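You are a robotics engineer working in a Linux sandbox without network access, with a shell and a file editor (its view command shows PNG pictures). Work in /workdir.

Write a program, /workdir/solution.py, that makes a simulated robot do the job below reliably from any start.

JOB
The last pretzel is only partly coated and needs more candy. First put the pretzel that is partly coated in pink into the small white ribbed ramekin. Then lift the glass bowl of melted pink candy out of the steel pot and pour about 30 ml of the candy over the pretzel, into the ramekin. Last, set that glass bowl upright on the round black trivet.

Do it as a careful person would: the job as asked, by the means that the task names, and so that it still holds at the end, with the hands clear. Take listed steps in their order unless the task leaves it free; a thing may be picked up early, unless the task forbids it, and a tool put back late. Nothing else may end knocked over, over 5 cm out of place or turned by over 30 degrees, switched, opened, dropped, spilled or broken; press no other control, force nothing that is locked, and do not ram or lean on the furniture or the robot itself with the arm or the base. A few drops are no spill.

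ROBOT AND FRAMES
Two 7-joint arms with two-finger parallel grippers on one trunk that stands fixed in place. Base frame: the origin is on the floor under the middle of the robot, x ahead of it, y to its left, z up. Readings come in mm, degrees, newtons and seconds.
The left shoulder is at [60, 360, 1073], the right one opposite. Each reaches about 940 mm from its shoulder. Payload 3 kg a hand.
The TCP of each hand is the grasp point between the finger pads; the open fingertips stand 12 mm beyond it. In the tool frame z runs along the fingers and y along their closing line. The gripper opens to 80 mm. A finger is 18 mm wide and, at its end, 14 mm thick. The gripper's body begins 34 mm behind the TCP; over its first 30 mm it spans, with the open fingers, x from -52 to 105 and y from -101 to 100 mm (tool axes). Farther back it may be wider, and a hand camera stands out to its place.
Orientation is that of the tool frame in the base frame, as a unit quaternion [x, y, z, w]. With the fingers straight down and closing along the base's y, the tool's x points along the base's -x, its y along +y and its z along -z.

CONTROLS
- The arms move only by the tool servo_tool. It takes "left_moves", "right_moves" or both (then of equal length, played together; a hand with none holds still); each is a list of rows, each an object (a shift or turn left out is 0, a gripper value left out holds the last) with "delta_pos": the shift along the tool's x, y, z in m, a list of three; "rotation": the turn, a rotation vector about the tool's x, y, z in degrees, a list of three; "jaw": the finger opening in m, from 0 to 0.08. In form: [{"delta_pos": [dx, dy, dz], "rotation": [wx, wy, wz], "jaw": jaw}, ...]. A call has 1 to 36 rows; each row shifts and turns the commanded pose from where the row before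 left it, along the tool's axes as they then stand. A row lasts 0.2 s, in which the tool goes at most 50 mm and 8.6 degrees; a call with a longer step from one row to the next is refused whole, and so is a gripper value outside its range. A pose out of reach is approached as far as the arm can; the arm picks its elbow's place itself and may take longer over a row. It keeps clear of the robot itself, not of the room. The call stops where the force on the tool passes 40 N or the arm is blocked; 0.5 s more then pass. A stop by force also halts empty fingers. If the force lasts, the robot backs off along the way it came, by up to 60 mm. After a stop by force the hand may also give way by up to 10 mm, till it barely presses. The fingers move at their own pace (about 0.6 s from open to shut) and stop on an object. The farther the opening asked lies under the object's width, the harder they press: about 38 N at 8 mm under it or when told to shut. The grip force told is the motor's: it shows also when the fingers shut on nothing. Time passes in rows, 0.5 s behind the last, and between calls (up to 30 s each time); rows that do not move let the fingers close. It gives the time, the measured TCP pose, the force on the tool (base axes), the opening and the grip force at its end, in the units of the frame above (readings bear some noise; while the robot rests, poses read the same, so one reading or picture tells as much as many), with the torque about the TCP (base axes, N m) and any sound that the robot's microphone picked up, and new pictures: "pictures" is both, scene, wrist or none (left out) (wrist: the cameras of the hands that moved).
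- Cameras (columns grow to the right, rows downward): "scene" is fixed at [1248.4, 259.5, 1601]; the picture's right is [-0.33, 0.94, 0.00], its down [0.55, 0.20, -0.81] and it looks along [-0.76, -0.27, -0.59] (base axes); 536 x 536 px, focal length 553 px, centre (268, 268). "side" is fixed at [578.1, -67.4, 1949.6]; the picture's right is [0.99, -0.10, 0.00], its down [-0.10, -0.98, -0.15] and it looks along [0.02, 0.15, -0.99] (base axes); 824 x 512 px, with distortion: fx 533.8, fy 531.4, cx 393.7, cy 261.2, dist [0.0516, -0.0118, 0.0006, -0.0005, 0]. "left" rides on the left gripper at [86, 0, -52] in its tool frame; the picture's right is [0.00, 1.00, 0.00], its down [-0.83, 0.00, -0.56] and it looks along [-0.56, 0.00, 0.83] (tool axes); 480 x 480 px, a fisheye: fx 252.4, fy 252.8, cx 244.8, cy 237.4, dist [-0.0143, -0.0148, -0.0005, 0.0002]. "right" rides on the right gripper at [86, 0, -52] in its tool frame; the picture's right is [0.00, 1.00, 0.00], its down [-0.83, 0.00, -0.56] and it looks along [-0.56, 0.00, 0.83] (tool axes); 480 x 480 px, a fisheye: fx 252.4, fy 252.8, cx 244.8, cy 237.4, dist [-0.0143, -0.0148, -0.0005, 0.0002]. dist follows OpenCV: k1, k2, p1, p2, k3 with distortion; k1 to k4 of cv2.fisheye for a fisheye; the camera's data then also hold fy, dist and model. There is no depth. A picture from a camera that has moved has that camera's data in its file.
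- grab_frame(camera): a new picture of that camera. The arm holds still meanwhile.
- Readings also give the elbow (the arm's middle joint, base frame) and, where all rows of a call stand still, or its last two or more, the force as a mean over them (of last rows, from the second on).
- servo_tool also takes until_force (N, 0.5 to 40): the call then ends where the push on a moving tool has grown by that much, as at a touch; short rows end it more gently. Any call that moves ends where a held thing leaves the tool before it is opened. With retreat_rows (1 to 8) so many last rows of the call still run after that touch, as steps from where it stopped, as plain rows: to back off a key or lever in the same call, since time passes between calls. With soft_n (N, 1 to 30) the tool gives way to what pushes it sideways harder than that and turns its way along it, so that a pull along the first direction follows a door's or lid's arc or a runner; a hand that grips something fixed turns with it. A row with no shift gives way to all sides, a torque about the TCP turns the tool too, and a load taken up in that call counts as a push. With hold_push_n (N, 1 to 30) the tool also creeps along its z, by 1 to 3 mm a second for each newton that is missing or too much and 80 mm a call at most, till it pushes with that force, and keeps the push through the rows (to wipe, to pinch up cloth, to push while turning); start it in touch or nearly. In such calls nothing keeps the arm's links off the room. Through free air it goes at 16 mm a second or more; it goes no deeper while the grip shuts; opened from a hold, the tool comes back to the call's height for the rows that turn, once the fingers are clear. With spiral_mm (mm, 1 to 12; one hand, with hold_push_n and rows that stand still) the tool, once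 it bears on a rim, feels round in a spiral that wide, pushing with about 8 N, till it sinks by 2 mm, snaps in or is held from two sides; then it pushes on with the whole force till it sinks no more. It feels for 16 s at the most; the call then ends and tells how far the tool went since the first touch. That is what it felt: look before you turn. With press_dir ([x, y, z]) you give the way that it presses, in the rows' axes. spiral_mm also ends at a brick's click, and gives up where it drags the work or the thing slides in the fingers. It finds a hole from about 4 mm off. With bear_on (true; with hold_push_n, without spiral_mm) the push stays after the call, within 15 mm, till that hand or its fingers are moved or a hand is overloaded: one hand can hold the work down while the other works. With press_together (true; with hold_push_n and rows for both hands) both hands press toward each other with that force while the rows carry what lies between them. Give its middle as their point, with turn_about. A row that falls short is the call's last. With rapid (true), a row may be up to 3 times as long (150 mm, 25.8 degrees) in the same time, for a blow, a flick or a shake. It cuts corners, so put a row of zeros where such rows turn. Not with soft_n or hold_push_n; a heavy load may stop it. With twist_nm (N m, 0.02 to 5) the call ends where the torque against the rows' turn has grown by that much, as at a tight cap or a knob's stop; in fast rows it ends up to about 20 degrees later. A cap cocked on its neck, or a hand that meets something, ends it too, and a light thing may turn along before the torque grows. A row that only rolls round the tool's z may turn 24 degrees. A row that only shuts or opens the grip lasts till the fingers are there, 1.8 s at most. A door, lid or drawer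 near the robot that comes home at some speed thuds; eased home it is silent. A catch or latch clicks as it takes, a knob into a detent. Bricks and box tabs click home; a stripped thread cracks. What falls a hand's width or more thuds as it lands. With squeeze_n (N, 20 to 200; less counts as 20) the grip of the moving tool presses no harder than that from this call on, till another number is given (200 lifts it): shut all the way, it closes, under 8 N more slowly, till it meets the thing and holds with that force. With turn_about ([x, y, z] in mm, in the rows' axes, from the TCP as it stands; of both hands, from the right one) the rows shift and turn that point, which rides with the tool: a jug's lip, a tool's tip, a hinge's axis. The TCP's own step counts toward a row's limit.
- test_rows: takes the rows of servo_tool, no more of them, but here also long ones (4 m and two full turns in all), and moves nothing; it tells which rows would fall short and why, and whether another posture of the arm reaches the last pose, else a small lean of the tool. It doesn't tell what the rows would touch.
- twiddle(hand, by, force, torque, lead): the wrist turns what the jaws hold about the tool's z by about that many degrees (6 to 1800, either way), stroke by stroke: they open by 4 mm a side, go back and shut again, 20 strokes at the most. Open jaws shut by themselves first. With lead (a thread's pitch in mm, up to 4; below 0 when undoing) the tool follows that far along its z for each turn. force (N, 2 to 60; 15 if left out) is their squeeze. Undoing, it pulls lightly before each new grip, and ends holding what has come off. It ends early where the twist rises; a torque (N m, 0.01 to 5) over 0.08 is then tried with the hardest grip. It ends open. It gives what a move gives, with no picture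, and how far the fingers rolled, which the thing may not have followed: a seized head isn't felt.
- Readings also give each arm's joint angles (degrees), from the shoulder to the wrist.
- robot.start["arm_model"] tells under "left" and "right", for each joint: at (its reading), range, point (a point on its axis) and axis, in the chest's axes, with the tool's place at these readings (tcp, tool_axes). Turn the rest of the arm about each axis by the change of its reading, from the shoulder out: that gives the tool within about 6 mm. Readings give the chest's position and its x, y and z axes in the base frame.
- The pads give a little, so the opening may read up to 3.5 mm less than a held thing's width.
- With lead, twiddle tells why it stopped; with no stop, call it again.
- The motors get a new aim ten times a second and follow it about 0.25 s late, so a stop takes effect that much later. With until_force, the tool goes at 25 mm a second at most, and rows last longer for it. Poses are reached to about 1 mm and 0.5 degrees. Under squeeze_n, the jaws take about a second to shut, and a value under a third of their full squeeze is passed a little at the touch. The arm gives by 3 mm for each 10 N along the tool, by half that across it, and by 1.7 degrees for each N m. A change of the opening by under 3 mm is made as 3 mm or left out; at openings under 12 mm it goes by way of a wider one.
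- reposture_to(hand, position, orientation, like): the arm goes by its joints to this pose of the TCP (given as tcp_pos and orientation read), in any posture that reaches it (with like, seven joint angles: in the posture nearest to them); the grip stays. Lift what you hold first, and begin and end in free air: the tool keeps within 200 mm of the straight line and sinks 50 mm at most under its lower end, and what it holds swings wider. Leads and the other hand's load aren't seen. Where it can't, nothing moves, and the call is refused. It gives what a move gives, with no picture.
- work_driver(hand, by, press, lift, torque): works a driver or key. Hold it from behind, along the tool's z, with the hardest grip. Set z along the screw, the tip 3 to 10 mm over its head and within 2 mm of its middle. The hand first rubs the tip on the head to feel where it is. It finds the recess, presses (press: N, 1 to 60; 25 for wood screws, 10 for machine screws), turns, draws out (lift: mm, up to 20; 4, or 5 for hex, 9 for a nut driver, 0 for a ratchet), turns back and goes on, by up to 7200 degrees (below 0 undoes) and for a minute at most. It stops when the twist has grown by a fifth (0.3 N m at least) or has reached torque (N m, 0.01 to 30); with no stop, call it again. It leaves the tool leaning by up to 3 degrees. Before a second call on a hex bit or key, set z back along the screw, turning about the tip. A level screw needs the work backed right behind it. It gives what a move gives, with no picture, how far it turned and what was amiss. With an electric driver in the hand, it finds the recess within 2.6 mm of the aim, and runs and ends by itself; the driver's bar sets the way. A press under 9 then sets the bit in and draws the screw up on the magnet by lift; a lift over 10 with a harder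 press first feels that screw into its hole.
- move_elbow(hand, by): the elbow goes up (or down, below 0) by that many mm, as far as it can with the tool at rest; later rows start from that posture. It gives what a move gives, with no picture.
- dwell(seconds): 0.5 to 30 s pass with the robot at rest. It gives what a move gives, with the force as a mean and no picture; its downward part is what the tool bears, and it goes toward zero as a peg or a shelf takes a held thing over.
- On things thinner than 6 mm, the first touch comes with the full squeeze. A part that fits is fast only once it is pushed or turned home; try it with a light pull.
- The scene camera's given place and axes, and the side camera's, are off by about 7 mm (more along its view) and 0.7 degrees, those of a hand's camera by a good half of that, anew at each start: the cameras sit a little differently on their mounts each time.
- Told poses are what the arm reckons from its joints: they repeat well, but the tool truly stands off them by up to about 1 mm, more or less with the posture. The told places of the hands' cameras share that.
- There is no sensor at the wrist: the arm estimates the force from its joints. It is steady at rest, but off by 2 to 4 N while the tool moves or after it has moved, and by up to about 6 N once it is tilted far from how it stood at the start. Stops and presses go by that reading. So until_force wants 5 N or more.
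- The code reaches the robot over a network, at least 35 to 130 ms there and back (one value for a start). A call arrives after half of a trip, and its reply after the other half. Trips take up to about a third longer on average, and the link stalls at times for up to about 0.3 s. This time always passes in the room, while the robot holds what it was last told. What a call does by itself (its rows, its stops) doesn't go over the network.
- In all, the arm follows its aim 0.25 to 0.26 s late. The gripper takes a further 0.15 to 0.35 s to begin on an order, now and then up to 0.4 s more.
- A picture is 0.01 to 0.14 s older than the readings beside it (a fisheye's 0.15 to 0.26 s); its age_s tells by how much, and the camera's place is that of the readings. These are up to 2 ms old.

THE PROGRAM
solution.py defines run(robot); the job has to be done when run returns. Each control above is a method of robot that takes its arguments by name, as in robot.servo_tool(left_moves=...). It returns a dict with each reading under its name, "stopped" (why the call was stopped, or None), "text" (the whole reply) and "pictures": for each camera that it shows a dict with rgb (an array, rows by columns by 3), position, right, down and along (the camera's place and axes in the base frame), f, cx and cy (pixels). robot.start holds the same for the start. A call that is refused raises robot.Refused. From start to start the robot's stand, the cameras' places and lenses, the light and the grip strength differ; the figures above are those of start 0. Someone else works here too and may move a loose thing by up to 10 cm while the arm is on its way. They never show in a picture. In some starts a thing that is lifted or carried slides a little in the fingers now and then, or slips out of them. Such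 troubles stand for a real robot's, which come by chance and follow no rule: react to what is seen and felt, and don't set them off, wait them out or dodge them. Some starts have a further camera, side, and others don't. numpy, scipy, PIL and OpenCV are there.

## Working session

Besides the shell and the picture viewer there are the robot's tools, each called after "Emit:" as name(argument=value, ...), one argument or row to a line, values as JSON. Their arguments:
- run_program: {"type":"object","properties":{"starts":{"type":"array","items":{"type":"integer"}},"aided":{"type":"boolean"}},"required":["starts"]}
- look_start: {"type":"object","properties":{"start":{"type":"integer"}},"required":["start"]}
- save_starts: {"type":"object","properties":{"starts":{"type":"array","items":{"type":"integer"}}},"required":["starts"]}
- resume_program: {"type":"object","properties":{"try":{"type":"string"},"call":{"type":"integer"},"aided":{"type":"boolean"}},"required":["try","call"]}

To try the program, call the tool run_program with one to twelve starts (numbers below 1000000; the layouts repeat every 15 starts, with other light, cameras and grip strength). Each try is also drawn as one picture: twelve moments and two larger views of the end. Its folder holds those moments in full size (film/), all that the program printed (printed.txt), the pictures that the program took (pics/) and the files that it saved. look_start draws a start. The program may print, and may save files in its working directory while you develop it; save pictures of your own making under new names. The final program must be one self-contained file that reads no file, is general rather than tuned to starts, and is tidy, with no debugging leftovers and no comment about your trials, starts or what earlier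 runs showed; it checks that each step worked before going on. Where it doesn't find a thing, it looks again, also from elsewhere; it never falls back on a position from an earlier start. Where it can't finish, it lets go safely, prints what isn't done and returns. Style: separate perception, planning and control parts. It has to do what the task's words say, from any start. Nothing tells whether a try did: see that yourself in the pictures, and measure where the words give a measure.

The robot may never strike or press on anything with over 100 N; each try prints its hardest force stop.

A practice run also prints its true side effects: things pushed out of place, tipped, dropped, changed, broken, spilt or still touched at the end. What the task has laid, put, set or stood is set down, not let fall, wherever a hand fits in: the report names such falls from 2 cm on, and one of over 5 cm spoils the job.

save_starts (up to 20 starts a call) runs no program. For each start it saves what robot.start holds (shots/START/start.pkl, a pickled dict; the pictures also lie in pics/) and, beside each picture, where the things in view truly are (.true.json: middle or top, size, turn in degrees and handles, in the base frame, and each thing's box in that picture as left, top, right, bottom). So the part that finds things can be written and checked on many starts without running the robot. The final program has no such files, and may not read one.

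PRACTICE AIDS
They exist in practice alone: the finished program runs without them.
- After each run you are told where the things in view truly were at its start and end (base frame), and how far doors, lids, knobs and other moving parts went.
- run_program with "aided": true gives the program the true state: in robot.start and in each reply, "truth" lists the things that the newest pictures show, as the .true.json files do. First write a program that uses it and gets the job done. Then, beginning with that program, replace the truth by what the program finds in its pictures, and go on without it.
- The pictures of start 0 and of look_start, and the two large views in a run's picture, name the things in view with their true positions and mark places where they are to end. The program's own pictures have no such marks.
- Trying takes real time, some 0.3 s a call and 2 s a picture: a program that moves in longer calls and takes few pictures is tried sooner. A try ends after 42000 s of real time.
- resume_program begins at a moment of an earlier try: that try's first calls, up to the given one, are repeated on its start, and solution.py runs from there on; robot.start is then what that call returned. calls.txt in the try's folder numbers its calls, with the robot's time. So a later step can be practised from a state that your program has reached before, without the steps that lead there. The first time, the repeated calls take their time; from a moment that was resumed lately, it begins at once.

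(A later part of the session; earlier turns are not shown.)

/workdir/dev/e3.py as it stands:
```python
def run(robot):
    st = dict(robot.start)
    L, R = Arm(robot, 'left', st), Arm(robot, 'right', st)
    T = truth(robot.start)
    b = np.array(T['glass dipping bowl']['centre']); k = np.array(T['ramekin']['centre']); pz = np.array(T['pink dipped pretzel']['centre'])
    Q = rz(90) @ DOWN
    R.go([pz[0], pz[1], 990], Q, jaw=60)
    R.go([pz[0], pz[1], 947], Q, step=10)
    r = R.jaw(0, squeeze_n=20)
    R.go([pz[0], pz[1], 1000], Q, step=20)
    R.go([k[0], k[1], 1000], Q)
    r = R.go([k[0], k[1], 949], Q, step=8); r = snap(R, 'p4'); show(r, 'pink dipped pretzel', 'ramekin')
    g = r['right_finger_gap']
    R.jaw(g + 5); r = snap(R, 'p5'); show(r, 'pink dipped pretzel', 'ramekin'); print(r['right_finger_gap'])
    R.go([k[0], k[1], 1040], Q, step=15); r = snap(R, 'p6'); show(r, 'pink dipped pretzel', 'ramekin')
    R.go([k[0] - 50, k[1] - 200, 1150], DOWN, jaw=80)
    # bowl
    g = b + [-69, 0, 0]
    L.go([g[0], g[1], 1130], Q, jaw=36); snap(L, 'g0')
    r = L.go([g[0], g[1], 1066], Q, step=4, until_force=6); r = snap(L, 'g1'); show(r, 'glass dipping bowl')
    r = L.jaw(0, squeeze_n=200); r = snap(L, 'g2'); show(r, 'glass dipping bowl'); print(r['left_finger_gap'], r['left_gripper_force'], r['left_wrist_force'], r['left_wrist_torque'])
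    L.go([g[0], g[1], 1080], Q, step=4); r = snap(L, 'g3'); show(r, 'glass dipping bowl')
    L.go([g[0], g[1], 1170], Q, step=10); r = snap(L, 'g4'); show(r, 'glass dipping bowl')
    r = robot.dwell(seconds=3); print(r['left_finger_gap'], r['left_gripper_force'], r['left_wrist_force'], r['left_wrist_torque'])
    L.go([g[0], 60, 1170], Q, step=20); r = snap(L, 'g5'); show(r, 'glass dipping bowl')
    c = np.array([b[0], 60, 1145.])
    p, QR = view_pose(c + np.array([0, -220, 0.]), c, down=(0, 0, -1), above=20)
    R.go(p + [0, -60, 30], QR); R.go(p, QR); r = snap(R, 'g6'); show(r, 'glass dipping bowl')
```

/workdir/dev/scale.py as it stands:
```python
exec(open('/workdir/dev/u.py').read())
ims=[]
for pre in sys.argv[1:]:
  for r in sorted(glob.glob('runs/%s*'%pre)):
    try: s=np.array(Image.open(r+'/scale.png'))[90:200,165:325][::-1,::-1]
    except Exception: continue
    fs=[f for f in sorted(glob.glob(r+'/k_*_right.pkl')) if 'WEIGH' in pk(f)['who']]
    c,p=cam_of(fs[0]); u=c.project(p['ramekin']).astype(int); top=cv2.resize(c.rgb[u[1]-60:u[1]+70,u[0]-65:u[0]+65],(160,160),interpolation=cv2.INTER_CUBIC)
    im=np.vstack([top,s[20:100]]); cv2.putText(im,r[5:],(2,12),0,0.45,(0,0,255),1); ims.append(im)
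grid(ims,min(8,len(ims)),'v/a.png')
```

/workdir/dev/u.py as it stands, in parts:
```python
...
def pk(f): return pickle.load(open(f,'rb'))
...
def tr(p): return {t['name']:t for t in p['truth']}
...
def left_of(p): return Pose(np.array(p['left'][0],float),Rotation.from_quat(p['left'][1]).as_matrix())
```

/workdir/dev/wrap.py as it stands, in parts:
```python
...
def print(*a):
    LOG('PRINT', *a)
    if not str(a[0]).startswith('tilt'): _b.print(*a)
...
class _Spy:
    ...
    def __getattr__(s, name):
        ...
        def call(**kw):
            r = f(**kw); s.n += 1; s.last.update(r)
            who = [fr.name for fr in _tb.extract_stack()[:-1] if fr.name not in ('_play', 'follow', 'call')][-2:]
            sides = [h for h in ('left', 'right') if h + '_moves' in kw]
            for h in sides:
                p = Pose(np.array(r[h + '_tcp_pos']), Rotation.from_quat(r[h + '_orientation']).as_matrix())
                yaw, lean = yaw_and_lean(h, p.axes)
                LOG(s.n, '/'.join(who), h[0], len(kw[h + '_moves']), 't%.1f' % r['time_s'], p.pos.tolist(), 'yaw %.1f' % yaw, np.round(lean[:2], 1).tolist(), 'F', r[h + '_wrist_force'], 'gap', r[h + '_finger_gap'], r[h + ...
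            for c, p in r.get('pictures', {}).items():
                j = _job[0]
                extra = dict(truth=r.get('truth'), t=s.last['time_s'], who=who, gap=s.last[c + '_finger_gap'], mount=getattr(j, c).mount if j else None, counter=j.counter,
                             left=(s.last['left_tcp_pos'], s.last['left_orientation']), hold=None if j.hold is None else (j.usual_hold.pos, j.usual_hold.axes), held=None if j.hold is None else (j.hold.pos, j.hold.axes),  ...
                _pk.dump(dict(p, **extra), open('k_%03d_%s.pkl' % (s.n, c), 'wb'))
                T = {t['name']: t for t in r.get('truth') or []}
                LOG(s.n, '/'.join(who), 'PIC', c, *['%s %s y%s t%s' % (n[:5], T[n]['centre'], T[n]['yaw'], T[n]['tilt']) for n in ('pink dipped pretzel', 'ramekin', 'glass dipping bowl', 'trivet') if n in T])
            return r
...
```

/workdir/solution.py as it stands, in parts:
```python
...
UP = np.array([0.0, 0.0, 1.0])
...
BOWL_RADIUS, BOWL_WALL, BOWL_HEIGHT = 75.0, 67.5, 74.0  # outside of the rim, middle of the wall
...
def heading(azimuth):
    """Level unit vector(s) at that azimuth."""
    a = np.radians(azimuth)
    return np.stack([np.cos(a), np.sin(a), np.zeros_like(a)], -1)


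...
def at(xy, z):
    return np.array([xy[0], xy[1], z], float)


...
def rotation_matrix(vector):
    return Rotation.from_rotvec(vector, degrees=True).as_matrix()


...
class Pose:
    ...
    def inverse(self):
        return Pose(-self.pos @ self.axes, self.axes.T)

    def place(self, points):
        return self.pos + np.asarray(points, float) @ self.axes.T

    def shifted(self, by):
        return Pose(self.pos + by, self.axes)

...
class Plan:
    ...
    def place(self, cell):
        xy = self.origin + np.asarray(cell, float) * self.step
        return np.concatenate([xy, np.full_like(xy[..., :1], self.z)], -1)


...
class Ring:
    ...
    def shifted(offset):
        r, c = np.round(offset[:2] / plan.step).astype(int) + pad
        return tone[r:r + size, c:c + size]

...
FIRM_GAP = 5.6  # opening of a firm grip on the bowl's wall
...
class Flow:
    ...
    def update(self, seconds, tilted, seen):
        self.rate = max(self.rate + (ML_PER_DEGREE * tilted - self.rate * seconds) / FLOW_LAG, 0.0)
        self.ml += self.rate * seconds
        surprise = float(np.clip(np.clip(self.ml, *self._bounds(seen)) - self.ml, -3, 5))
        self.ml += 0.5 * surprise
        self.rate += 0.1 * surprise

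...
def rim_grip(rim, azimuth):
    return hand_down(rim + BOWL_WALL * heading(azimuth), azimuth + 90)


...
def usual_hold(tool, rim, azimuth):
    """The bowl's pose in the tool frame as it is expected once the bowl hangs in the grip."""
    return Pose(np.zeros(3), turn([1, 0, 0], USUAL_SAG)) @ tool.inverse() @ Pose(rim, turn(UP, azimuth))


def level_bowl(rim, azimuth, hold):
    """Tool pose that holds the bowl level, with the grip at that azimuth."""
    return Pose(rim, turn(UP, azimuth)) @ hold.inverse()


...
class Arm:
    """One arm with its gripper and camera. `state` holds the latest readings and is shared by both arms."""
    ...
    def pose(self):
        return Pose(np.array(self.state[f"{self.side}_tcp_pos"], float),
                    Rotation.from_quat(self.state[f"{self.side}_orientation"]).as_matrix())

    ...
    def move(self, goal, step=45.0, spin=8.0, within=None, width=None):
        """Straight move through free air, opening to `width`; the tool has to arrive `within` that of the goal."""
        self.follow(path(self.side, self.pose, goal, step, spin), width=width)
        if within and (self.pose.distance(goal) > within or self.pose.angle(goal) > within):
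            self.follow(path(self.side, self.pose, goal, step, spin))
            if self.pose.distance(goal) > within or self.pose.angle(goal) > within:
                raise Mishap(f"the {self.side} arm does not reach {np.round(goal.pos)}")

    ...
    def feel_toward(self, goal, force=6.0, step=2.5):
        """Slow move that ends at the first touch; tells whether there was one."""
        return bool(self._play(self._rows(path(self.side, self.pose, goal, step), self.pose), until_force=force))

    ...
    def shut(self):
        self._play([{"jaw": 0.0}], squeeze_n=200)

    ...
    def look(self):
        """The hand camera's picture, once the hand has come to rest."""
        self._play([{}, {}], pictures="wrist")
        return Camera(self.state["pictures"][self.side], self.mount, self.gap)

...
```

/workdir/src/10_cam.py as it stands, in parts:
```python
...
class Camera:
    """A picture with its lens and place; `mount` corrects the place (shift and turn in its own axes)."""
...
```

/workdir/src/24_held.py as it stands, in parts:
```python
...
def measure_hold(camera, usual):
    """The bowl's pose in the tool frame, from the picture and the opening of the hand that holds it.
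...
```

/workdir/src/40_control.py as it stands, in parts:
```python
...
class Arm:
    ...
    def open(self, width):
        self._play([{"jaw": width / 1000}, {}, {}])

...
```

```bash
cd /workdir && sed -n '/pinch/,/lift_bowl/p' runs/049_start110/log.txt | cut -c1-200 | tail -n +9 | head -30; timeout 120 python3 dev/scale.py 049
```

```text
32 pinch/open r 3 t73.5 [609.5, -201.0, 945.8] yaw 91.2 [-0.0, -0.2] F [0.1, -1.2, 0.2] gap 33.6 2.4 spare 210 
33 pinch/open r 3 t74.8 [609.5, -201.0, 945.8] yaw 91.2 [-0.0, -0.2] F [0.0, -1.3, 0.2] gap 37.6 0.1 spare 210 
34 pinch/open r 3 t76.0 [609.5, -201.0, 945.8] yaw 91.2 [-0.0, -0.2] F [0.2, -1.1, 0.3] gap 34.8 0.1 spare 210 
35 pinch/open r 3 t77.5 [609.5, -201.0, 945.8] yaw 91.2 [-0.0, -0.2] F [0.1, -1.2, 0.3] gap 33.0 5.4 spare 210 
36 pick_pretzel/move r 4 t78.9 [609.5, -201.0, 951.8] yaw 91.2 [-0.0, -0.2] F [-0.3, -0.8, -0.8] gap 33.0 5.2 spare 209 
37 rise_to/move r 6 t80.7 [608.9, -201.2, 1013.4] yaw 91.2 [0.1, -0.1] F [1.3, -0.8, 0.5] gap 33.0 5.4 spare 194 
38 lower_pretzel/move r 8 t83.0 [699.5, -59.7, 1012.8] yaw 91.3 [0.2, -0.0] F [0.5, -0.4, 0.8] gap 33.0 5.1 spare 64 
39 lower_pretzel/look r 2 t84.0 [699.6, -59.7, 1012.5] yaw 91.3 [-0.0, -0.2] F [0.3, -0.5, 0.9] gap 33.0 5.7 spare 65 
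39 lower_pretzel/look PIC right pink  [700.0, -68.0, 1004.0] y-89.0 t0 ramek [700.0, -60.0, 938.0] y-90.0 t0 glass [640.0, 277.0, 1038.0] y-90.0 t0 trive [610.0, -210.0, 924.0] y-90.0 t0
40 lower_pretzel/move r 4 t85.6 [700.1, -56.9, 984.3] yaw 90.8 [-0.0, -0.2] F [0.6, -1.0, 2.3] gap 33.0 5.5 spare 69 
41 lower_pretzel/feel_toward r 12 t88.7 [700.1, -56.7, 948.2] yaw 90.8 [-0.1, 0.4] F [0.1, -0.8, 2.4] gap 33.0 4.8 spare 74 
42 lower_pretzel/open r 3 t90.1 [700.0, -56.8, 948.1] yaw 90.8 [-0.1, 0.4] F [0.0, -0.9, 2.4] gap 37.0 0.1 spare 74 
43 lower_pretzel/move r 8 t92.4 [699.2, -56.6, 1020.3] yaw 91.1 [0.0, 0.2] F [0.7, -0.5, -0.6] gap 37.0 0.1 spare 61 
44 rise_to/move r 2 t93.4 [699.5, -56.5, 1049.0] yaw 91.1 [-0.1, 0.1] F [0.1, -0.5, -0.2] gap 37.0 0.0 spare 54 
45 travel/move r 17 t97.5 [642.4, -59.3, 1077.4] yaw 180.0 [0.1, 24.1] F [2.1, 0.4, 0.2] gap 37.0 0.0 spare 175 
46 locate/look r 2 t98.5 [642.5, -59.2, 1077.3] yaw 179.9 [0.1, 24.1] F [2.0, 0.5, 0.2] gap 37.0 0.1 spare 175 
46 locate/look PIC right pink  [700.0, -64.0, 928.0] y-90.0 t0 ramek [700.0, -59.0, 938.0] y-90.0 t0 glass [640.0, 277.0, 1038.0] y-90.0 t0 trive [610.0, -210.0, 924.0] y-90.0 t0
47 put_pretzel_into_ramekin/glance PIC right pink  [700.0, -64.0, 928.0] y-90.0 t0 ramek [700.0, -59.0, 938.0] y-90.0 t0 glass [640.0, 277.0, 1038.0] y-90.0 t0 trive [610.0, -210.0, 924.0] y-90.0 t0
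48 lift_bowl/open r 3 t100.6 [642.5, -59.2, 1077.4] yaw 179.9 [0.1, 24.1] F [2.0, 0.6, 0.1] gap 0.0 31.9 spare 175 
```

View /workdir/v/a.png

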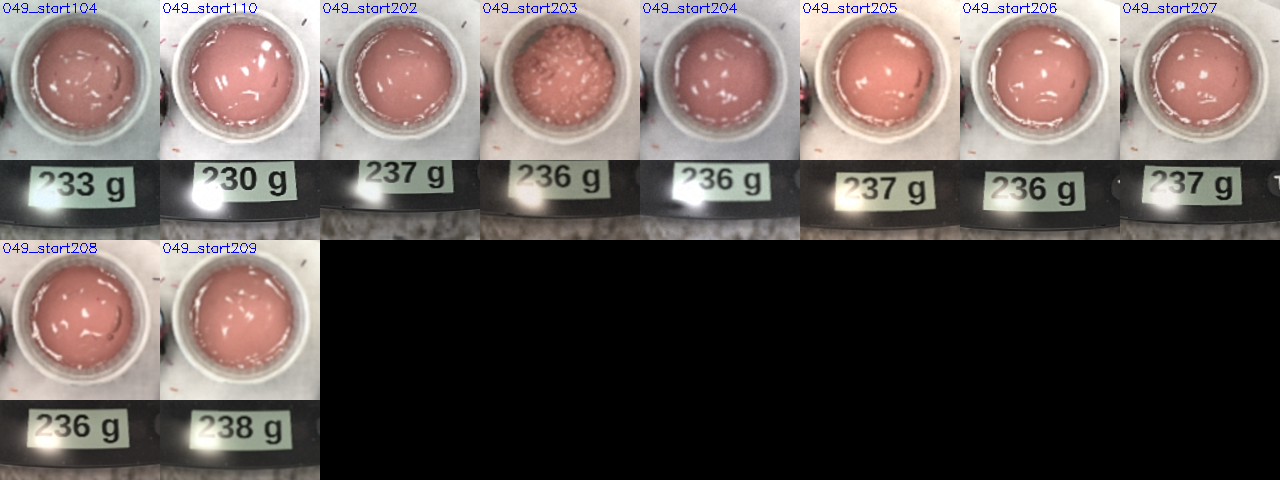

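```bash
cd /workdir && grep "PIC" runs/049_start110/log.txt | tail -3 | cut -c1-130; cat > dev/gs.py <<'E'
import glob,re,sys
rows=[]
for f in sorted(glob.glob('runs/*/log.txt')):
    if not any(f[5:].startswith(p) for p in sys.argv[1:]): continue
    L=open(f).read().splitlines(); k=[i for i,l in enumerate(L) if 'grip_bowl/shut' in l]
    if not k: continue
    fill=[l for l in L if l.startswith('JOB')]; fill=re.search(r'\] (\d\d\.\d)',' '.join(L[L.index(fill[0]):])).group(1) if fill else '?'
    G=[]
    for l in L[k[0]:]:
        m=re.search(r' l \d+ t([\d.]+) \[(.*?)\] yaw (\S+).* gap ([\d.]+) ([\d.]+)',l)
        if m:
            if float(m.group(5))<5: break
            G.append((float(m.group(4)),float(m.group(5)),float(m.group(2).split(',')[2]),float(m.group(3))))
    t=[re.search(r'glass .*? t(\d+)',l) for l in L[k[0]:] if 'check_hold/look PIC' in l]
    rows.append((G[0][1],'%s F%.0f fill %s yaw%.0f z%.0f gaps %s max %.1f end %.1f tilt %s'%(f[5:-8],G[0][1],fill,G[0][3],G[0][2],' '.join('%.1f'%g[0] for g in G[:8]),max(g[0] for g in G),G[-1][0],t[0].group(1) if t and t[0] else '?')))
for r in sorted(rows): print(r[1])
E
python3 dev/gs.py 02 03 049 | head -48
```

```text
188 set_bowl_on_trivet/look PIC left pink  [700.0, -64.0, 928.0] y-90.0 t0 ramek [700.0, -59.0, 938.0] y-90.0 t0 glass [612.0, -21
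196 WEIGH/look PIC right pink  [700.0, -64.0, 928.0] y-90.0 t0 ramek [700.0, -59.0, 938.0] y-90.0 t0 glass [612.0, -216.0, 970.0] 
211 WEIGH/look PIC right pink  [648.0, -559.0, 950.0] y55.0 t6 ramek [650.0, -563.0, 956.0] y-91.0 t0 glass [612.0, -216.0, 970.0]
032_start40 F20 fill 22.5 yaw-200 z1050 gaps 6.7 6.2 10.4 10.2 10.7 11.4 12.3 12.3 max 12.3 end 11.0 tilt 13
020_start30 F21 fill 24.0 yaw-200 z1050 gaps 6.7 6.4 8.6 8.6 9.0 9.6 9.6 9.6 max 9.6 end 9.3 tilt 8
049_start102 F22 fill 22.7 yaw-200 z1049 gaps 6.6 6.2 7.5 7.5 7.8 8.5 8.5 8.5 max 8.5 end 7.7 tilt 5
049_start203 F22 fill 23.2 yaw-200 z1049 gaps 6.5 6.5 7.8 7.8 8.2 8.7 8.7 8.7 max 8.7 end 7.0 tilt 6
049_start201 F23 fill 21.3 yaw-200 z1052 gaps 6.8 6.1 10.5 11.4 11.2 15.0 12.4 12.3 max 15.0 end 0.0 tilt 16
049_start209 F23 fill 21.0 yaw-200 z1052 gaps 6.7 6.5 7.0 7.0 7.2 7.7 7.9 7.9 max 7.9 end 7.7 tilt 3
020_start31 F24 fill 22.0 yaw-200 z1052 gaps 6.5 6.1 6.5 6.5 6.7 7.3 7.3 7.3 max 7.6 end 7.6 tilt 2
049_start204 F25 fill 21.9 yaw-200 z1050 gaps 6.5 5.8 6.0 6.0 6.0 6.5 6.5 6.5 max 7.2 end 6.2 tilt 0
031_start33 F26 fill 21.5 yaw-200 z1051 gaps 6.5 5.8 5.8 5.8 5.8 6.1 6.5 6.5 max 6.8 end 6.8 tilt 1
032_start43 F28 fill 23.6 yaw-200 z1050 gaps 6.4 5.6 5.7 5.7 5.7 5.7 5.8 5.8 max 7.2 end 5.7 tilt 2
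031_start35 F28 fill 22.8 yaw-200 z1050 gaps 6.5 5.6 5.7 5.7 5.7 5.7 5.8 5.8 max 7.2 end 5.6 tilt 1
049_start208 F28 fill 23.5 yaw-200 z1050 gaps 6.5 5.7 5.7 5.7 5.7 5.7 5.7 5.7 max 6.5 end 5.7 tilt 1
031_start32 F30 fill 21.4 yaw-200 z1051 gaps 6.5 5.7 0.0 max 6.5 end 0.0 tilt 2
020_start28 F31 fill 22.2 yaw-200 z1050 gaps 6.5 5.5 5.5 5.5 5.5 5.8 5.8 5.8 max 6.5 end 5.5 tilt 1
032_start39 F31 fill 21.3 yaw-200 z1051 gaps 6.3 5.5 5.5 5.5 5.5 5.5 5.5 5.5 max 6.3 end 5.5 tilt 2
020_start24 F34 fill 23.1 yaw-200 z1049 gaps 6.2 5.6 5.6 5.6 5.6 5.6 5.6 5.6 max 6.2 end 5.6 tilt 3
032_start42 F36 fill 22.4 yaw-200 z1051 gaps 6.1 5.3 5.3 5.3 5.3 5.3 5.3 5.3 max 6.1 end 5.3 tilt 2
049_start205 F38 fill 23.7 yaw-200 z1049 gaps 6.3 5.6 5.6 5.6 5.6 5.6 5.6 5.6 max 6.3 end 5.6 tilt 2
032_start45 F40 fill 24.8 yaw-200 z1050 gaps 6.2 5.3 5.3 5.3 5.3 5.3 5.3 5.3 max 6.2 end 5.3 tilt 3
049_start104 F40 fill 23.2 yaw-200 z1051 gaps 6.1 5.5 5.5 5.5 5.5 5.5 5.5 5.5 max 6.1 end 5.5 tilt 2
032_start44 F40 fill 22.6 yaw-200 z1050 gaps 6.1 5.5 5.5 5.5 5.5 5.5 5.5 5.5 max 6.1 end 5.5 tilt 2
032_start41 F41 fill 23.7 yaw-200 z1050 gaps 6.3 5.6 5.6 5.6 5.6 5.6 5.6 5.6 max 6.3 end 5.6 tilt 2
049_start206 F41 fill 21.5 yaw-200 z1051 gaps 6.2 5.6 5.6 5.6 5.6 5.6 5.6 5.6 max 6.2 end 5.6 tilt 2
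031_start36 F41 fill 21.5 yaw-200 z1050 gaps 6.3 5.4 5.4 5.4 5.4 5.4 5.4 5.4 max 6.3 end 5.4 tilt 2
031_start37 F41 fill 23.1 yaw-200 z1051 gaps 6.1 5.4 5.4 5.4 5.4 5.4 5.4 5.4 max 6.1 end 5.4 tilt 2
049_start207 F41 fill 23.3 yaw-200 z1050 gaps 6.3 5.5 5.5 5.5 5.5 5.5 5.5 5.5 max 6.3 end 5.0 tilt 2
032_start38 F41 fill 21.1 yaw-200 z1051 gaps 6.1 5.3 5.3 5.3 5.3 5.3 5.3 5.3 max 6.1 end 5.3 tilt 2
049_start110 F41 fill 21.7 yaw-200 z1051 gaps 6.0 5.4 5.4 5.4 5.4 5.6 5.6 5.6 max 6.0 end 5.4 tilt 2
031_start34 F42 fill 20.7 yaw-200 z1053 gaps 6.1 5.4 5.4 5.4 5.4 5.4 5.4 5.4 max 6.1 end 5.4 tilt 2
049_start202 F44 fill 22.1 yaw-200 z1051 gaps 6.0 5.5 5.5 5.5 5.5 5.5 5.5 5.5 max 6.0 end 5.5 tilt 3
```

View /workdir/runs/049_start201/film.png

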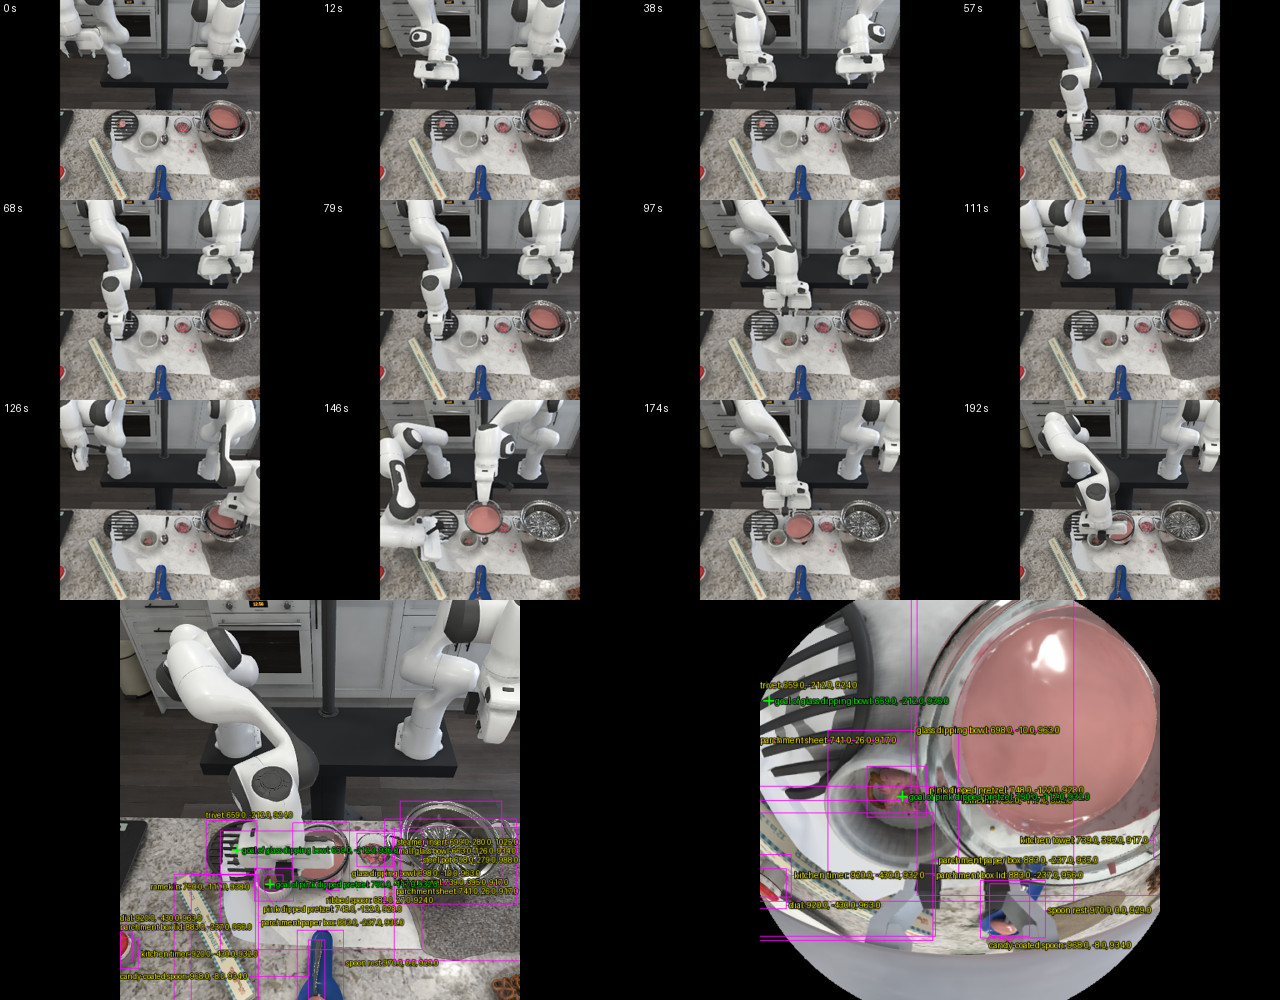

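```bash
cd /workdir && cat > dev/x3.py <<'E'

def run(robot):
    state = dict(robot.start); L = Arm(robot, 'left', state); az = 70.0
    P0 = L.pose; rim = at(P0.pos - BOWL_WALL * heading(az), 1076); grip = rim_grip(rim, az); dx = rim[0] - 691
    def rep(n):
        L.look(); t = [t for t in state['truth'] if t['name'].startswith('glass dip')][0]
        c = L.pose.inverse().place(t['centre'])
        print('%s t%.0f gap %.1f/%.0f z %.1f centre-in-tool %s tilt %s' % (n, L.time, L.gap, L.squeeze, L.pose.pos[2], np.round(c).tolist(), t['tilt']), flush=True)
    def hold():
        return Pose(np.zeros(3), rotation_matrix([V['comp'] * 2.8 * max(L.gap - FIRM_GAP, 0), 0, 0])) @ usual
    touched = L.feel_toward(grip.shifted(-V['depth'] * UP), force=8, step=3); print('touch', touched, L.pose.pos, state['left_wrist_force'])
    if touched: L.move(Pose(at(grip.pos, L.pose.pos[2] + V['back']), grip.axes))
    L.shut(); rep('shut'); usual = usual_hold(L.pose, rim, az)
    try:
        L.move(level_bowl(rim + 10 * UP, az, usual), step=4, spin=1.5); rep('10')
        if V.get('settle'):
            L.move(level_bowl(rim + 30 * UP, az, usual), step=3, spin=1.5); rep('30')
        L.move(level_bowl(rim + 88 * UP, az, usual), step=V['lift']); rep('88')
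        L.move(level_bowl(rim + 100 * UP, az, hold()), step=8 * V['lift'] / 12, spin=3 * V['lift'] / 12); rep('level')
        for k in range(V['n']):
            L.move(level_bowl(np.array([745. + dx, 10, 1176]), 175.5, hold()), step=V['carry'], spin=V['carry'] / 4.4); rep('out')
            L.move(level_bowl(rim + 100 * UP, az, hold()), step=V['carry'], spin=V['carry'] / 4.4); rep('back')
    except Mishap as m: print(m)
E
cat > dev/mk3.sh <<'E'
cd /workdir; cat src/[0-4]*.py dev/x3.py > solution.py; echo "V=dict(depth=27,back=1,lift=12,carry=22,comp=1,n=1); V.update($1)" >> solution.py
E
bash dev/mk3.sh "depth=38"
```

```text
(no output)
```

Emit:
resume_program(
  try="049_start201",
  call=59,
  aided=true,
)

```text
start 201: the program ran to its end; ended at 151 s after 13 calls; force stops 0; side effects: candy bowl is still touched; picture: runs/050_start201/film.png
truly, at the start (base frame, mm): pink dipped pretzel middle [660.0, -209.0, 937.0], turned -90.0 degrees; ramekin middle [750.0, -60.0, 938.0], turned -90.0 degrees; glass dipping bowl middle [690.0, 277.0, 1038.0], turned -90.0 degrees; trivet middle [660.0, -210.0, 924.0], turned -90.0 degrees; steamer insert middle [699.0, 280.0, 1025.0], turned -80.0 degrees; steel pot middle [699.0, 279.0, 988.0], turned -80.0 degrees; small glass bowl middle [668.0, 105.0, 934.0], turned -90.0 degrees; ribbed spoon middle [681.0, 20.0, 923.0], turned -6.0 degrees; parchment sheet middle [741.0, 26.0, 918.0], its own corners [[589.0, 300.0, 915.0], [596.0, -272.0, 926.0], [887.0, -187.0, 955.0], [894.0, 300.0, 915.0]], 99% lying open; kitchen towel middle [739.0, 395.0, 917.0], its own corners [[573.0, 566.0, 917.0], [619.0, 198.0, 917.0], [903.0, 224.0, 917.0], [865.0, 588.0, 917.0]], 100% lying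 open; kitchen scale middle [685.0, -565.0, 924.0], turned -90.0 degrees
truly, at the end (base frame, mm): pink dipped pretzel middle [750.0, -66.0, 928.0], turned -89.0 degrees; ramekin middle [750.0, -60.0, 938.0], turned -90.0 degrees; glass dipping bowl middle [694.0, 275.0, 1115.0], turned -84.0 degrees; trivet middle [660.0, -210.0, 924.0], turned -90.0 degrees; steamer insert middle [699.0, 280.0, 1025.0], turned -80.0 degrees; steel pot middle [699.0, 279.0, 988.0], turned -80.0 degrees; kitchen towel middle [739.0, 395.0, 917.0], its own corners [[573.0, 566.0, 917.0], [619.0, 198.0, 917.0], [903.0, 224.0, 917.0], [865.0, 588.0, 917.0]], 100% lying open; small glass bowl middle [668.0, 105.0, 934.0], turned -90.0 degrees; plain pretzel middle [952.0, 453.0, 955.0], turned 24.0 degrees; plain pretzel middle [961.0, 412.0, 946.0], turned 18.0 degrees; plain pretzel middle [962.0, 403.0, 942.0], turned -61.0 degrees; plain pretzel middle [953.0, 449.0, 949.0], turned -25.0 degrees; plain pretzel middle [975.0, 357.0, 945.0], turned -155.0 degrees; plain pretzel middle [967.0, 396.0, 938.0], turned -129.0 degrees; plain pretzel middle [951.0, 447.0, 938.0], turned -57.0 degrees; plain pretzel middle [973.0, 370.0, 937.0], turned 142.0 degrees
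truly, parts that move: parchment box lid turns from 0 (shut) to 150 (open) degrees: -0 at the start, -0 to -0 on the way, -0 at the end; dial turns from 0 (shut) to 355 (open) degrees: 0 at the start, 0 to 0 on the way, 0 at the end; fourth island drawer slides from 0 (shut) to 420 (open) mm: 0 at the start, 0 to 0 on the way, 0 at the end; third island drawer slides from 0 (shut) to 420 (open) mm: 0 at the start, 0 to 0 on the way, 0 at the end; kitchen scale tare button slides from 0 (shut) to 2 (open) mm: -0 at the start, -0 to -0 on the way, -0 at the end
touch False [ 714.1  339.1 1040.9] [-0.7, -0.7, 5.5]
shut t129 gap 6.8/23 z 1041.1 centre-in-tool [0.0, 66.0, 4.0] tilt 0
10 t132 gap 5.8/23 z 1045.7 centre-in-tool [0.0, 66.0, 10.0] tilt 2
88 t135 gap 7.8/23 z 1132.1 centre-in-tool [0.0, 63.0, 31.0] tilt 6
level t138 gap 7.9/23 z 1140.9 centre-in-tool [1.0, 63.0, 31.0] tilt 2
out t144 gap 9.6/23 z 1141.4 centre-in-tool [2.0, 60.0, 41.0] tilt 6
back t151 gap 9.6/23 z 1142.7 centre-in-tool [2.0, 56.0, 46.0] tilt 2
```

```bash
cd /workdir && cat > dev/gs2.py <<'E'
exec(open('/workdir/dev/u.py').read())
for d in sorted(glob.glob('runs/*')):
    if not any(d[5:].startswith(p) for p in sys.argv[1:]) or not glob.glob(d+'/log.txt'): continue
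    out=[]; F='?'
    for l in open(d+'/log.txt'):
        if 'grip_bowl/shut' in l: F=l.split('gap ')[1].split()[1]; out.append('G')
        if 'check_hold/look PIC left' in l:
            try: p=pk('%s/k_%03d_left.pkl'%(d,int(l.split()[0])))
            except Exception: continue
            if not p.get('truth') or p.get('hold') is None: continue
            T=left_of(p); c=T.inverse().place(tr(p)['glass dipping bowl']['centre']); U=Pose(*p['hold']); c0=U.place([0,0,-38])
            m=measure_hold(Camera(p,p['mount'],p['gap']),U); sl=(m@U.inverse()).pos[2]
            out.append('%.1f:%.0f(%.0f,s%.0f)'%(p['gap'],c[2]-c0[2],m.place([0,0,-38])[2]-c0[2],sl))
    if len(out)>1 and max(abs(float(o.split(':')[1].split('(')[0])) for o in out if o!='G')>3: print(d[5:],F,*out)
    elif len(out)>1: print(d[5:],F,'-',end='; ')
E
timeout 550 python3 dev/gs2.py 01 02 03 049
```

```text
013_start20 33.0 G 5.5:-4(-5,s-5) 5.5:-3(-5,s-5) 5.7:-3(-4,s-4) 5.7:-3(-4,s-4) 5.7:-3(-4,s-4) 5.7:-3(-5,s-5)
013_start21 38.4 -; 013_start22 24.8 -; 014_start23 43.8 -; 014_start24 34.0 -; 014_start25 25.7 G 5.8:0(-1,s-2) G 4.4:-1(-6,s-4) 4.8:0(-5,s-5) 6.3:8(5,s0) 6.3:7(6,s3) 6.1:8(6,s4) 6.3:7(4,s-3) 6.3:7(3,s-2)
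014_start26 41.1 -; 014_start27 31.9 -; 014_start28 30.2 -; 014_start29 32.6 -; 014_start30 21.0 G 7.4:7(5,s-1) 8.0:10(8,s-1) 8.6:11(15,s5) 9.0:7(11,s6) 9.0:6(12,s7) 9.3:13(12,s-1) 7.7:9(7,s-0)
018_start24 34.2 -; 018_start25 26.2 G 6.1:7(4,s1) 6.1:11(12,s9) 6.0:10(13,s12) 5.8:8(11,s11) 5.8:9(10,s8) 5.8:10(12,s8)
018_start28 29.9 G 5.5:0(-2,s-2) 6.2:12(16,s14) 6.2:12(16,s15) 6.2:12(15,s15) 6.2:13(13,s11) 6.2:13(13,s11)
018_start30 21.2 G 8.6:11(7,s-2) 9.0:11(14,s3) 9.0:7(11,s6) 9.0:4(7,s5) 9.6:14(10,s-2) 8.0:8(5,s-2)
020_start24 34.5 -; 020_start28 30.6 G 5.5:0(-2,s-2) 5.8:1(-0,s-1) 5.8:-0(0,s-0) 6.0:-0(0,s-0) 5.8:1(-0,s-1) 5.5:5(4,s4) 5.5:5(4,s4)
020_start30 21.2 G 8.6:11(9,s-2) 9.6:14(16,s-0) 9.6:5(10,s7) 9.0:2(7,s5) 9.3:12(15,s1) 9.3:14(12,s-1) 9.3:13(12,s-1)
020_start31 23.7 G 6.5:5(4,s-1) 7.3:8(10,s2) 7.6:1(5,s4) 7.6:1(6,s4) 7.3:8(8,s1) 7.6:8(7,s-1) 7.6:8(7,s-1)
031_start32 29.9 -; 031_start33 26.1 G 5.8:2(-0,s-1) 6.5:11(13,s11) 6.8:9(12,s11) 6.5:10(16,s16) 6.1:12(15,s14) 6.8:21(16,s7) 6.8:21(18,s9)
031_start34 42.4 -; 031_start35 28.0 G 5.7:-1(-2,s-2) 5.8:4(6,s5) 6.4:4(7,s7) 7.2:4(7,s6) 5.8:5(6,s5) 5.6:9(9,s9) 5.6:9(9,s9)
031_start36 40.8 -; 031_start37 40.8 -; 032_start38 41.2 -; 032_start39 31.2 -; 032_start40 20.3 G 10.2:23(22,s5) 12.3:33(17,s0) 12.0:23(4,s0) 11.7:17(13,s10) 11.4:32(39,s19) 11.5:32(38,s19) 11.5:32(36,s17)
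032_start41 40.6 -; 032_start42 36.1 -; 032_start43 27.9 -; 032_start44 40.1 -; 032_start45 39.8 -; 049_start102 22.0 G 7.5:7(5,s-3) 8.5:11(9,s-0) 8.5:3(5,s3) 7.7:0(4,s3) 7.9:8(8,s1) 8.1:8(6,s-2) 8.1:9(6,s-2)
049_start104 39.8 G 5.5:-2(-3,s-3) 5.5:-2(-3,s-3) 5.5:-1(-3,s-3) 5.5:1(3,s3) 5.5:1(3,s3) 5.5:1(3,s3) 5.5:1(4,s4) 5.5:7(6,s6) 5.5:7(6,s6)
049_start110 41.2 -; 049_start201 23.2 G 11.4:33(36,s15) 12.3:54(17,s-0)
049_start202 43.6 G 5.5:-3(-5,s-5) 5.5:-3(-5,s-5) 5.5:-3(0,s0) 5.5:-4(-5,s-3) 5.5:-3(-5,s-5) 5.5:-1(-2,s-2) 5.5:-0(-1,s-1)
049_start203 22.3 G 7.8:8(5,s-2) 8.7:11(14,s1) 8.7:3(6,s4) 7.8:1(5,s4) 7.5:11(14,s8) 7.7:12(12,s5) 7.7:12(12,s5)
049_start204 25.0 G 6.0:1(-2,s-3) 6.5:3(2,s-0) 7.2:-0(2,s1) 7.2:-1(1,s-0) 7.0:4(3,s-1) 7.0:4(1,s-3) 7.0:5(1,s-3)
049_start205 38.1 -; 049_start206 40.7 -; 049_start207 41.0 G 5.5:-2(-3,s-3) 5.5:4(6,s6) 5.5:4(6,s6) 5.2:9(15,s15) 5.2:8(15,s15) 5.2:8(15,s15) 5.2:8(15,s15)
049_start208 28.3 -; 049_start209 23.2 G 7.0:7(6,s0) 7.9:10(12,s2) 7.9:2(6,s5) 7.7:3(6,s5) 7.7:9(13,s3) 7.7:9(7,s-1) 7.7:10(7,s-1)
```

```bash
cd /workdir && bash dev/mk3.sh "depth=38,lift=4,carry=9,n=2"
```

```text
(no output)
```

Emit:
resume_program(
  try="049_start201",
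  call=59,
  aided=true,
)

```text
start 201: the program ran to its end; ended at 194 s after 21 calls; force stops 0; side effects: candy bowl is still touched; picture: runs/051_start201/film.png
truly, at the start (base frame, mm): pink dipped pretzel middle [660.0, -209.0, 937.0], turned -90.0 degrees; ramekin middle [750.0, -60.0, 938.0], turned -90.0 degrees; glass dipping bowl middle [690.0, 277.0, 1038.0], turned -90.0 degrees; trivet middle [660.0, -210.0, 924.0], turned -90.0 degrees; steamer insert middle [699.0, 280.0, 1025.0], turned -80.0 degrees; steel pot middle [699.0, 279.0, 988.0], turned -80.0 degrees; small glass bowl middle [668.0, 105.0, 934.0], turned -90.0 degrees; ribbed spoon middle [681.0, 20.0, 923.0], turned -6.0 degrees; parchment sheet middle [741.0, 26.0, 918.0], its own corners [[589.0, 300.0, 915.0], [596.0, -272.0, 926.0], [887.0, -187.0, 955.0], [894.0, 300.0, 915.0]], 99% lying open; kitchen towel middle [739.0, 395.0, 917.0], its own corners [[573.0, 566.0, 917.0], [619.0, 198.0, 917.0], [903.0, 224.0, 917.0], [865.0, 588.0, 917.0]], 100% lying open; kitchen scale middle [685.0, -565.0, 924.0], turned -90.0 degrees
truly, at the end (base frame, mm): pink dipped pretzel middle [750.0, -66.0, 928.0], turned -89.0 degrees; ramekin middle [750.0, -60.0, 938.0], turned -90.0 degrees; glass dipping bowl middle [693.0, 276.0, 1132.0], turned -88.0 degrees; trivet middle [660.0, -210.0, 924.0], turned -90.0 degrees; steamer insert middle [699.0, 280.0, 1025.0], turned -80.0 degrees; steel pot middle [699.0, 279.0, 988.0], turned -80.0 degrees; kitchen towel middle [739.0, 395.0, 917.0], its own corners [[573.0, 566.0, 917.0], [619.0, 198.0, 917.0], [903.0, 224.0, 917.0], [865.0, 588.0, 917.0]], 100% lying open; small glass bowl middle [668.0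, 105.0, 934.0], turned -90.0 degrees; plain pretzel middle [952.0, 453.0, 955.0], turned 24.0 degrees; plain pretzel middle [961.0, 412.0, 946.0], turned 18.0 degrees; plain pretzel middle [962.0, 403.0, 942.0], turned -61.0 degrees; plain pretzel middle [953.0, 449.0, 949.0], turned -25.0 degrees; plain pretzel middle [975.0, 357.0, 945.0], turned -155.0 degrees; plain pretzel middle [967.0, 396.0, 938.0], turned -129.0 degrees; plain pretzel middle [951.0, 447.0, 938.0], turned -57.0 degrees; plain pretzel middle [973.0, 370.0, 937.0], turned 142.0 degrees
truly, parts that move: kitchen scale tare button slides from 0 (shut) to 2 (open) mm: -0 at the start, -0 to -0 on the way, -0 at the end; third island drawer slides from 0 (shut) to 420 (open) mm: 0 at the start, 0 to 0 on the way, 0 at the end; parchment box lid turns from 0 (shut) to 150 (open) degrees: -0 at the start, -0 to -0 on the way, -0 at the end
touch False [ 714.1  339.1 1040.9] [-0.7, -0.7, 5.5]
shut t129 gap 6.8/23 z 1041.1 centre-in-tool [0.0, 66.0, 4.0] tilt 0
10 t132 gap 6.0/23 z 1045.9 centre-in-tool [-0.0, 66.0, 10.0] tilt 2
88 t138 gap 6.6/23 z 1130.8 centre-in-tool [0.0, 66.0, 13.0] tilt 3
level t141 gap 6.8/23 z 1140.9 centre-in-tool [0.0, 66.0, 14.0] tilt 1
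out t154 gap 7.2/23 z 1143.1 centre-in-tool [1.0, 66.0, 15.0] tilt 1
back t167 gap 7.9/23 z 1142.5 centre-in-tool [1.0, 64.0, 21.0] tilt 3
out t181 gap 8.2/23 z 1141.1 centre-in-tool [1.0, 65.0, 23.0] tilt 2
back t194 gap 8.5/23 z 1140.5 centre-in-tool [0.0, 63.0, 24.0] tilt 2
```

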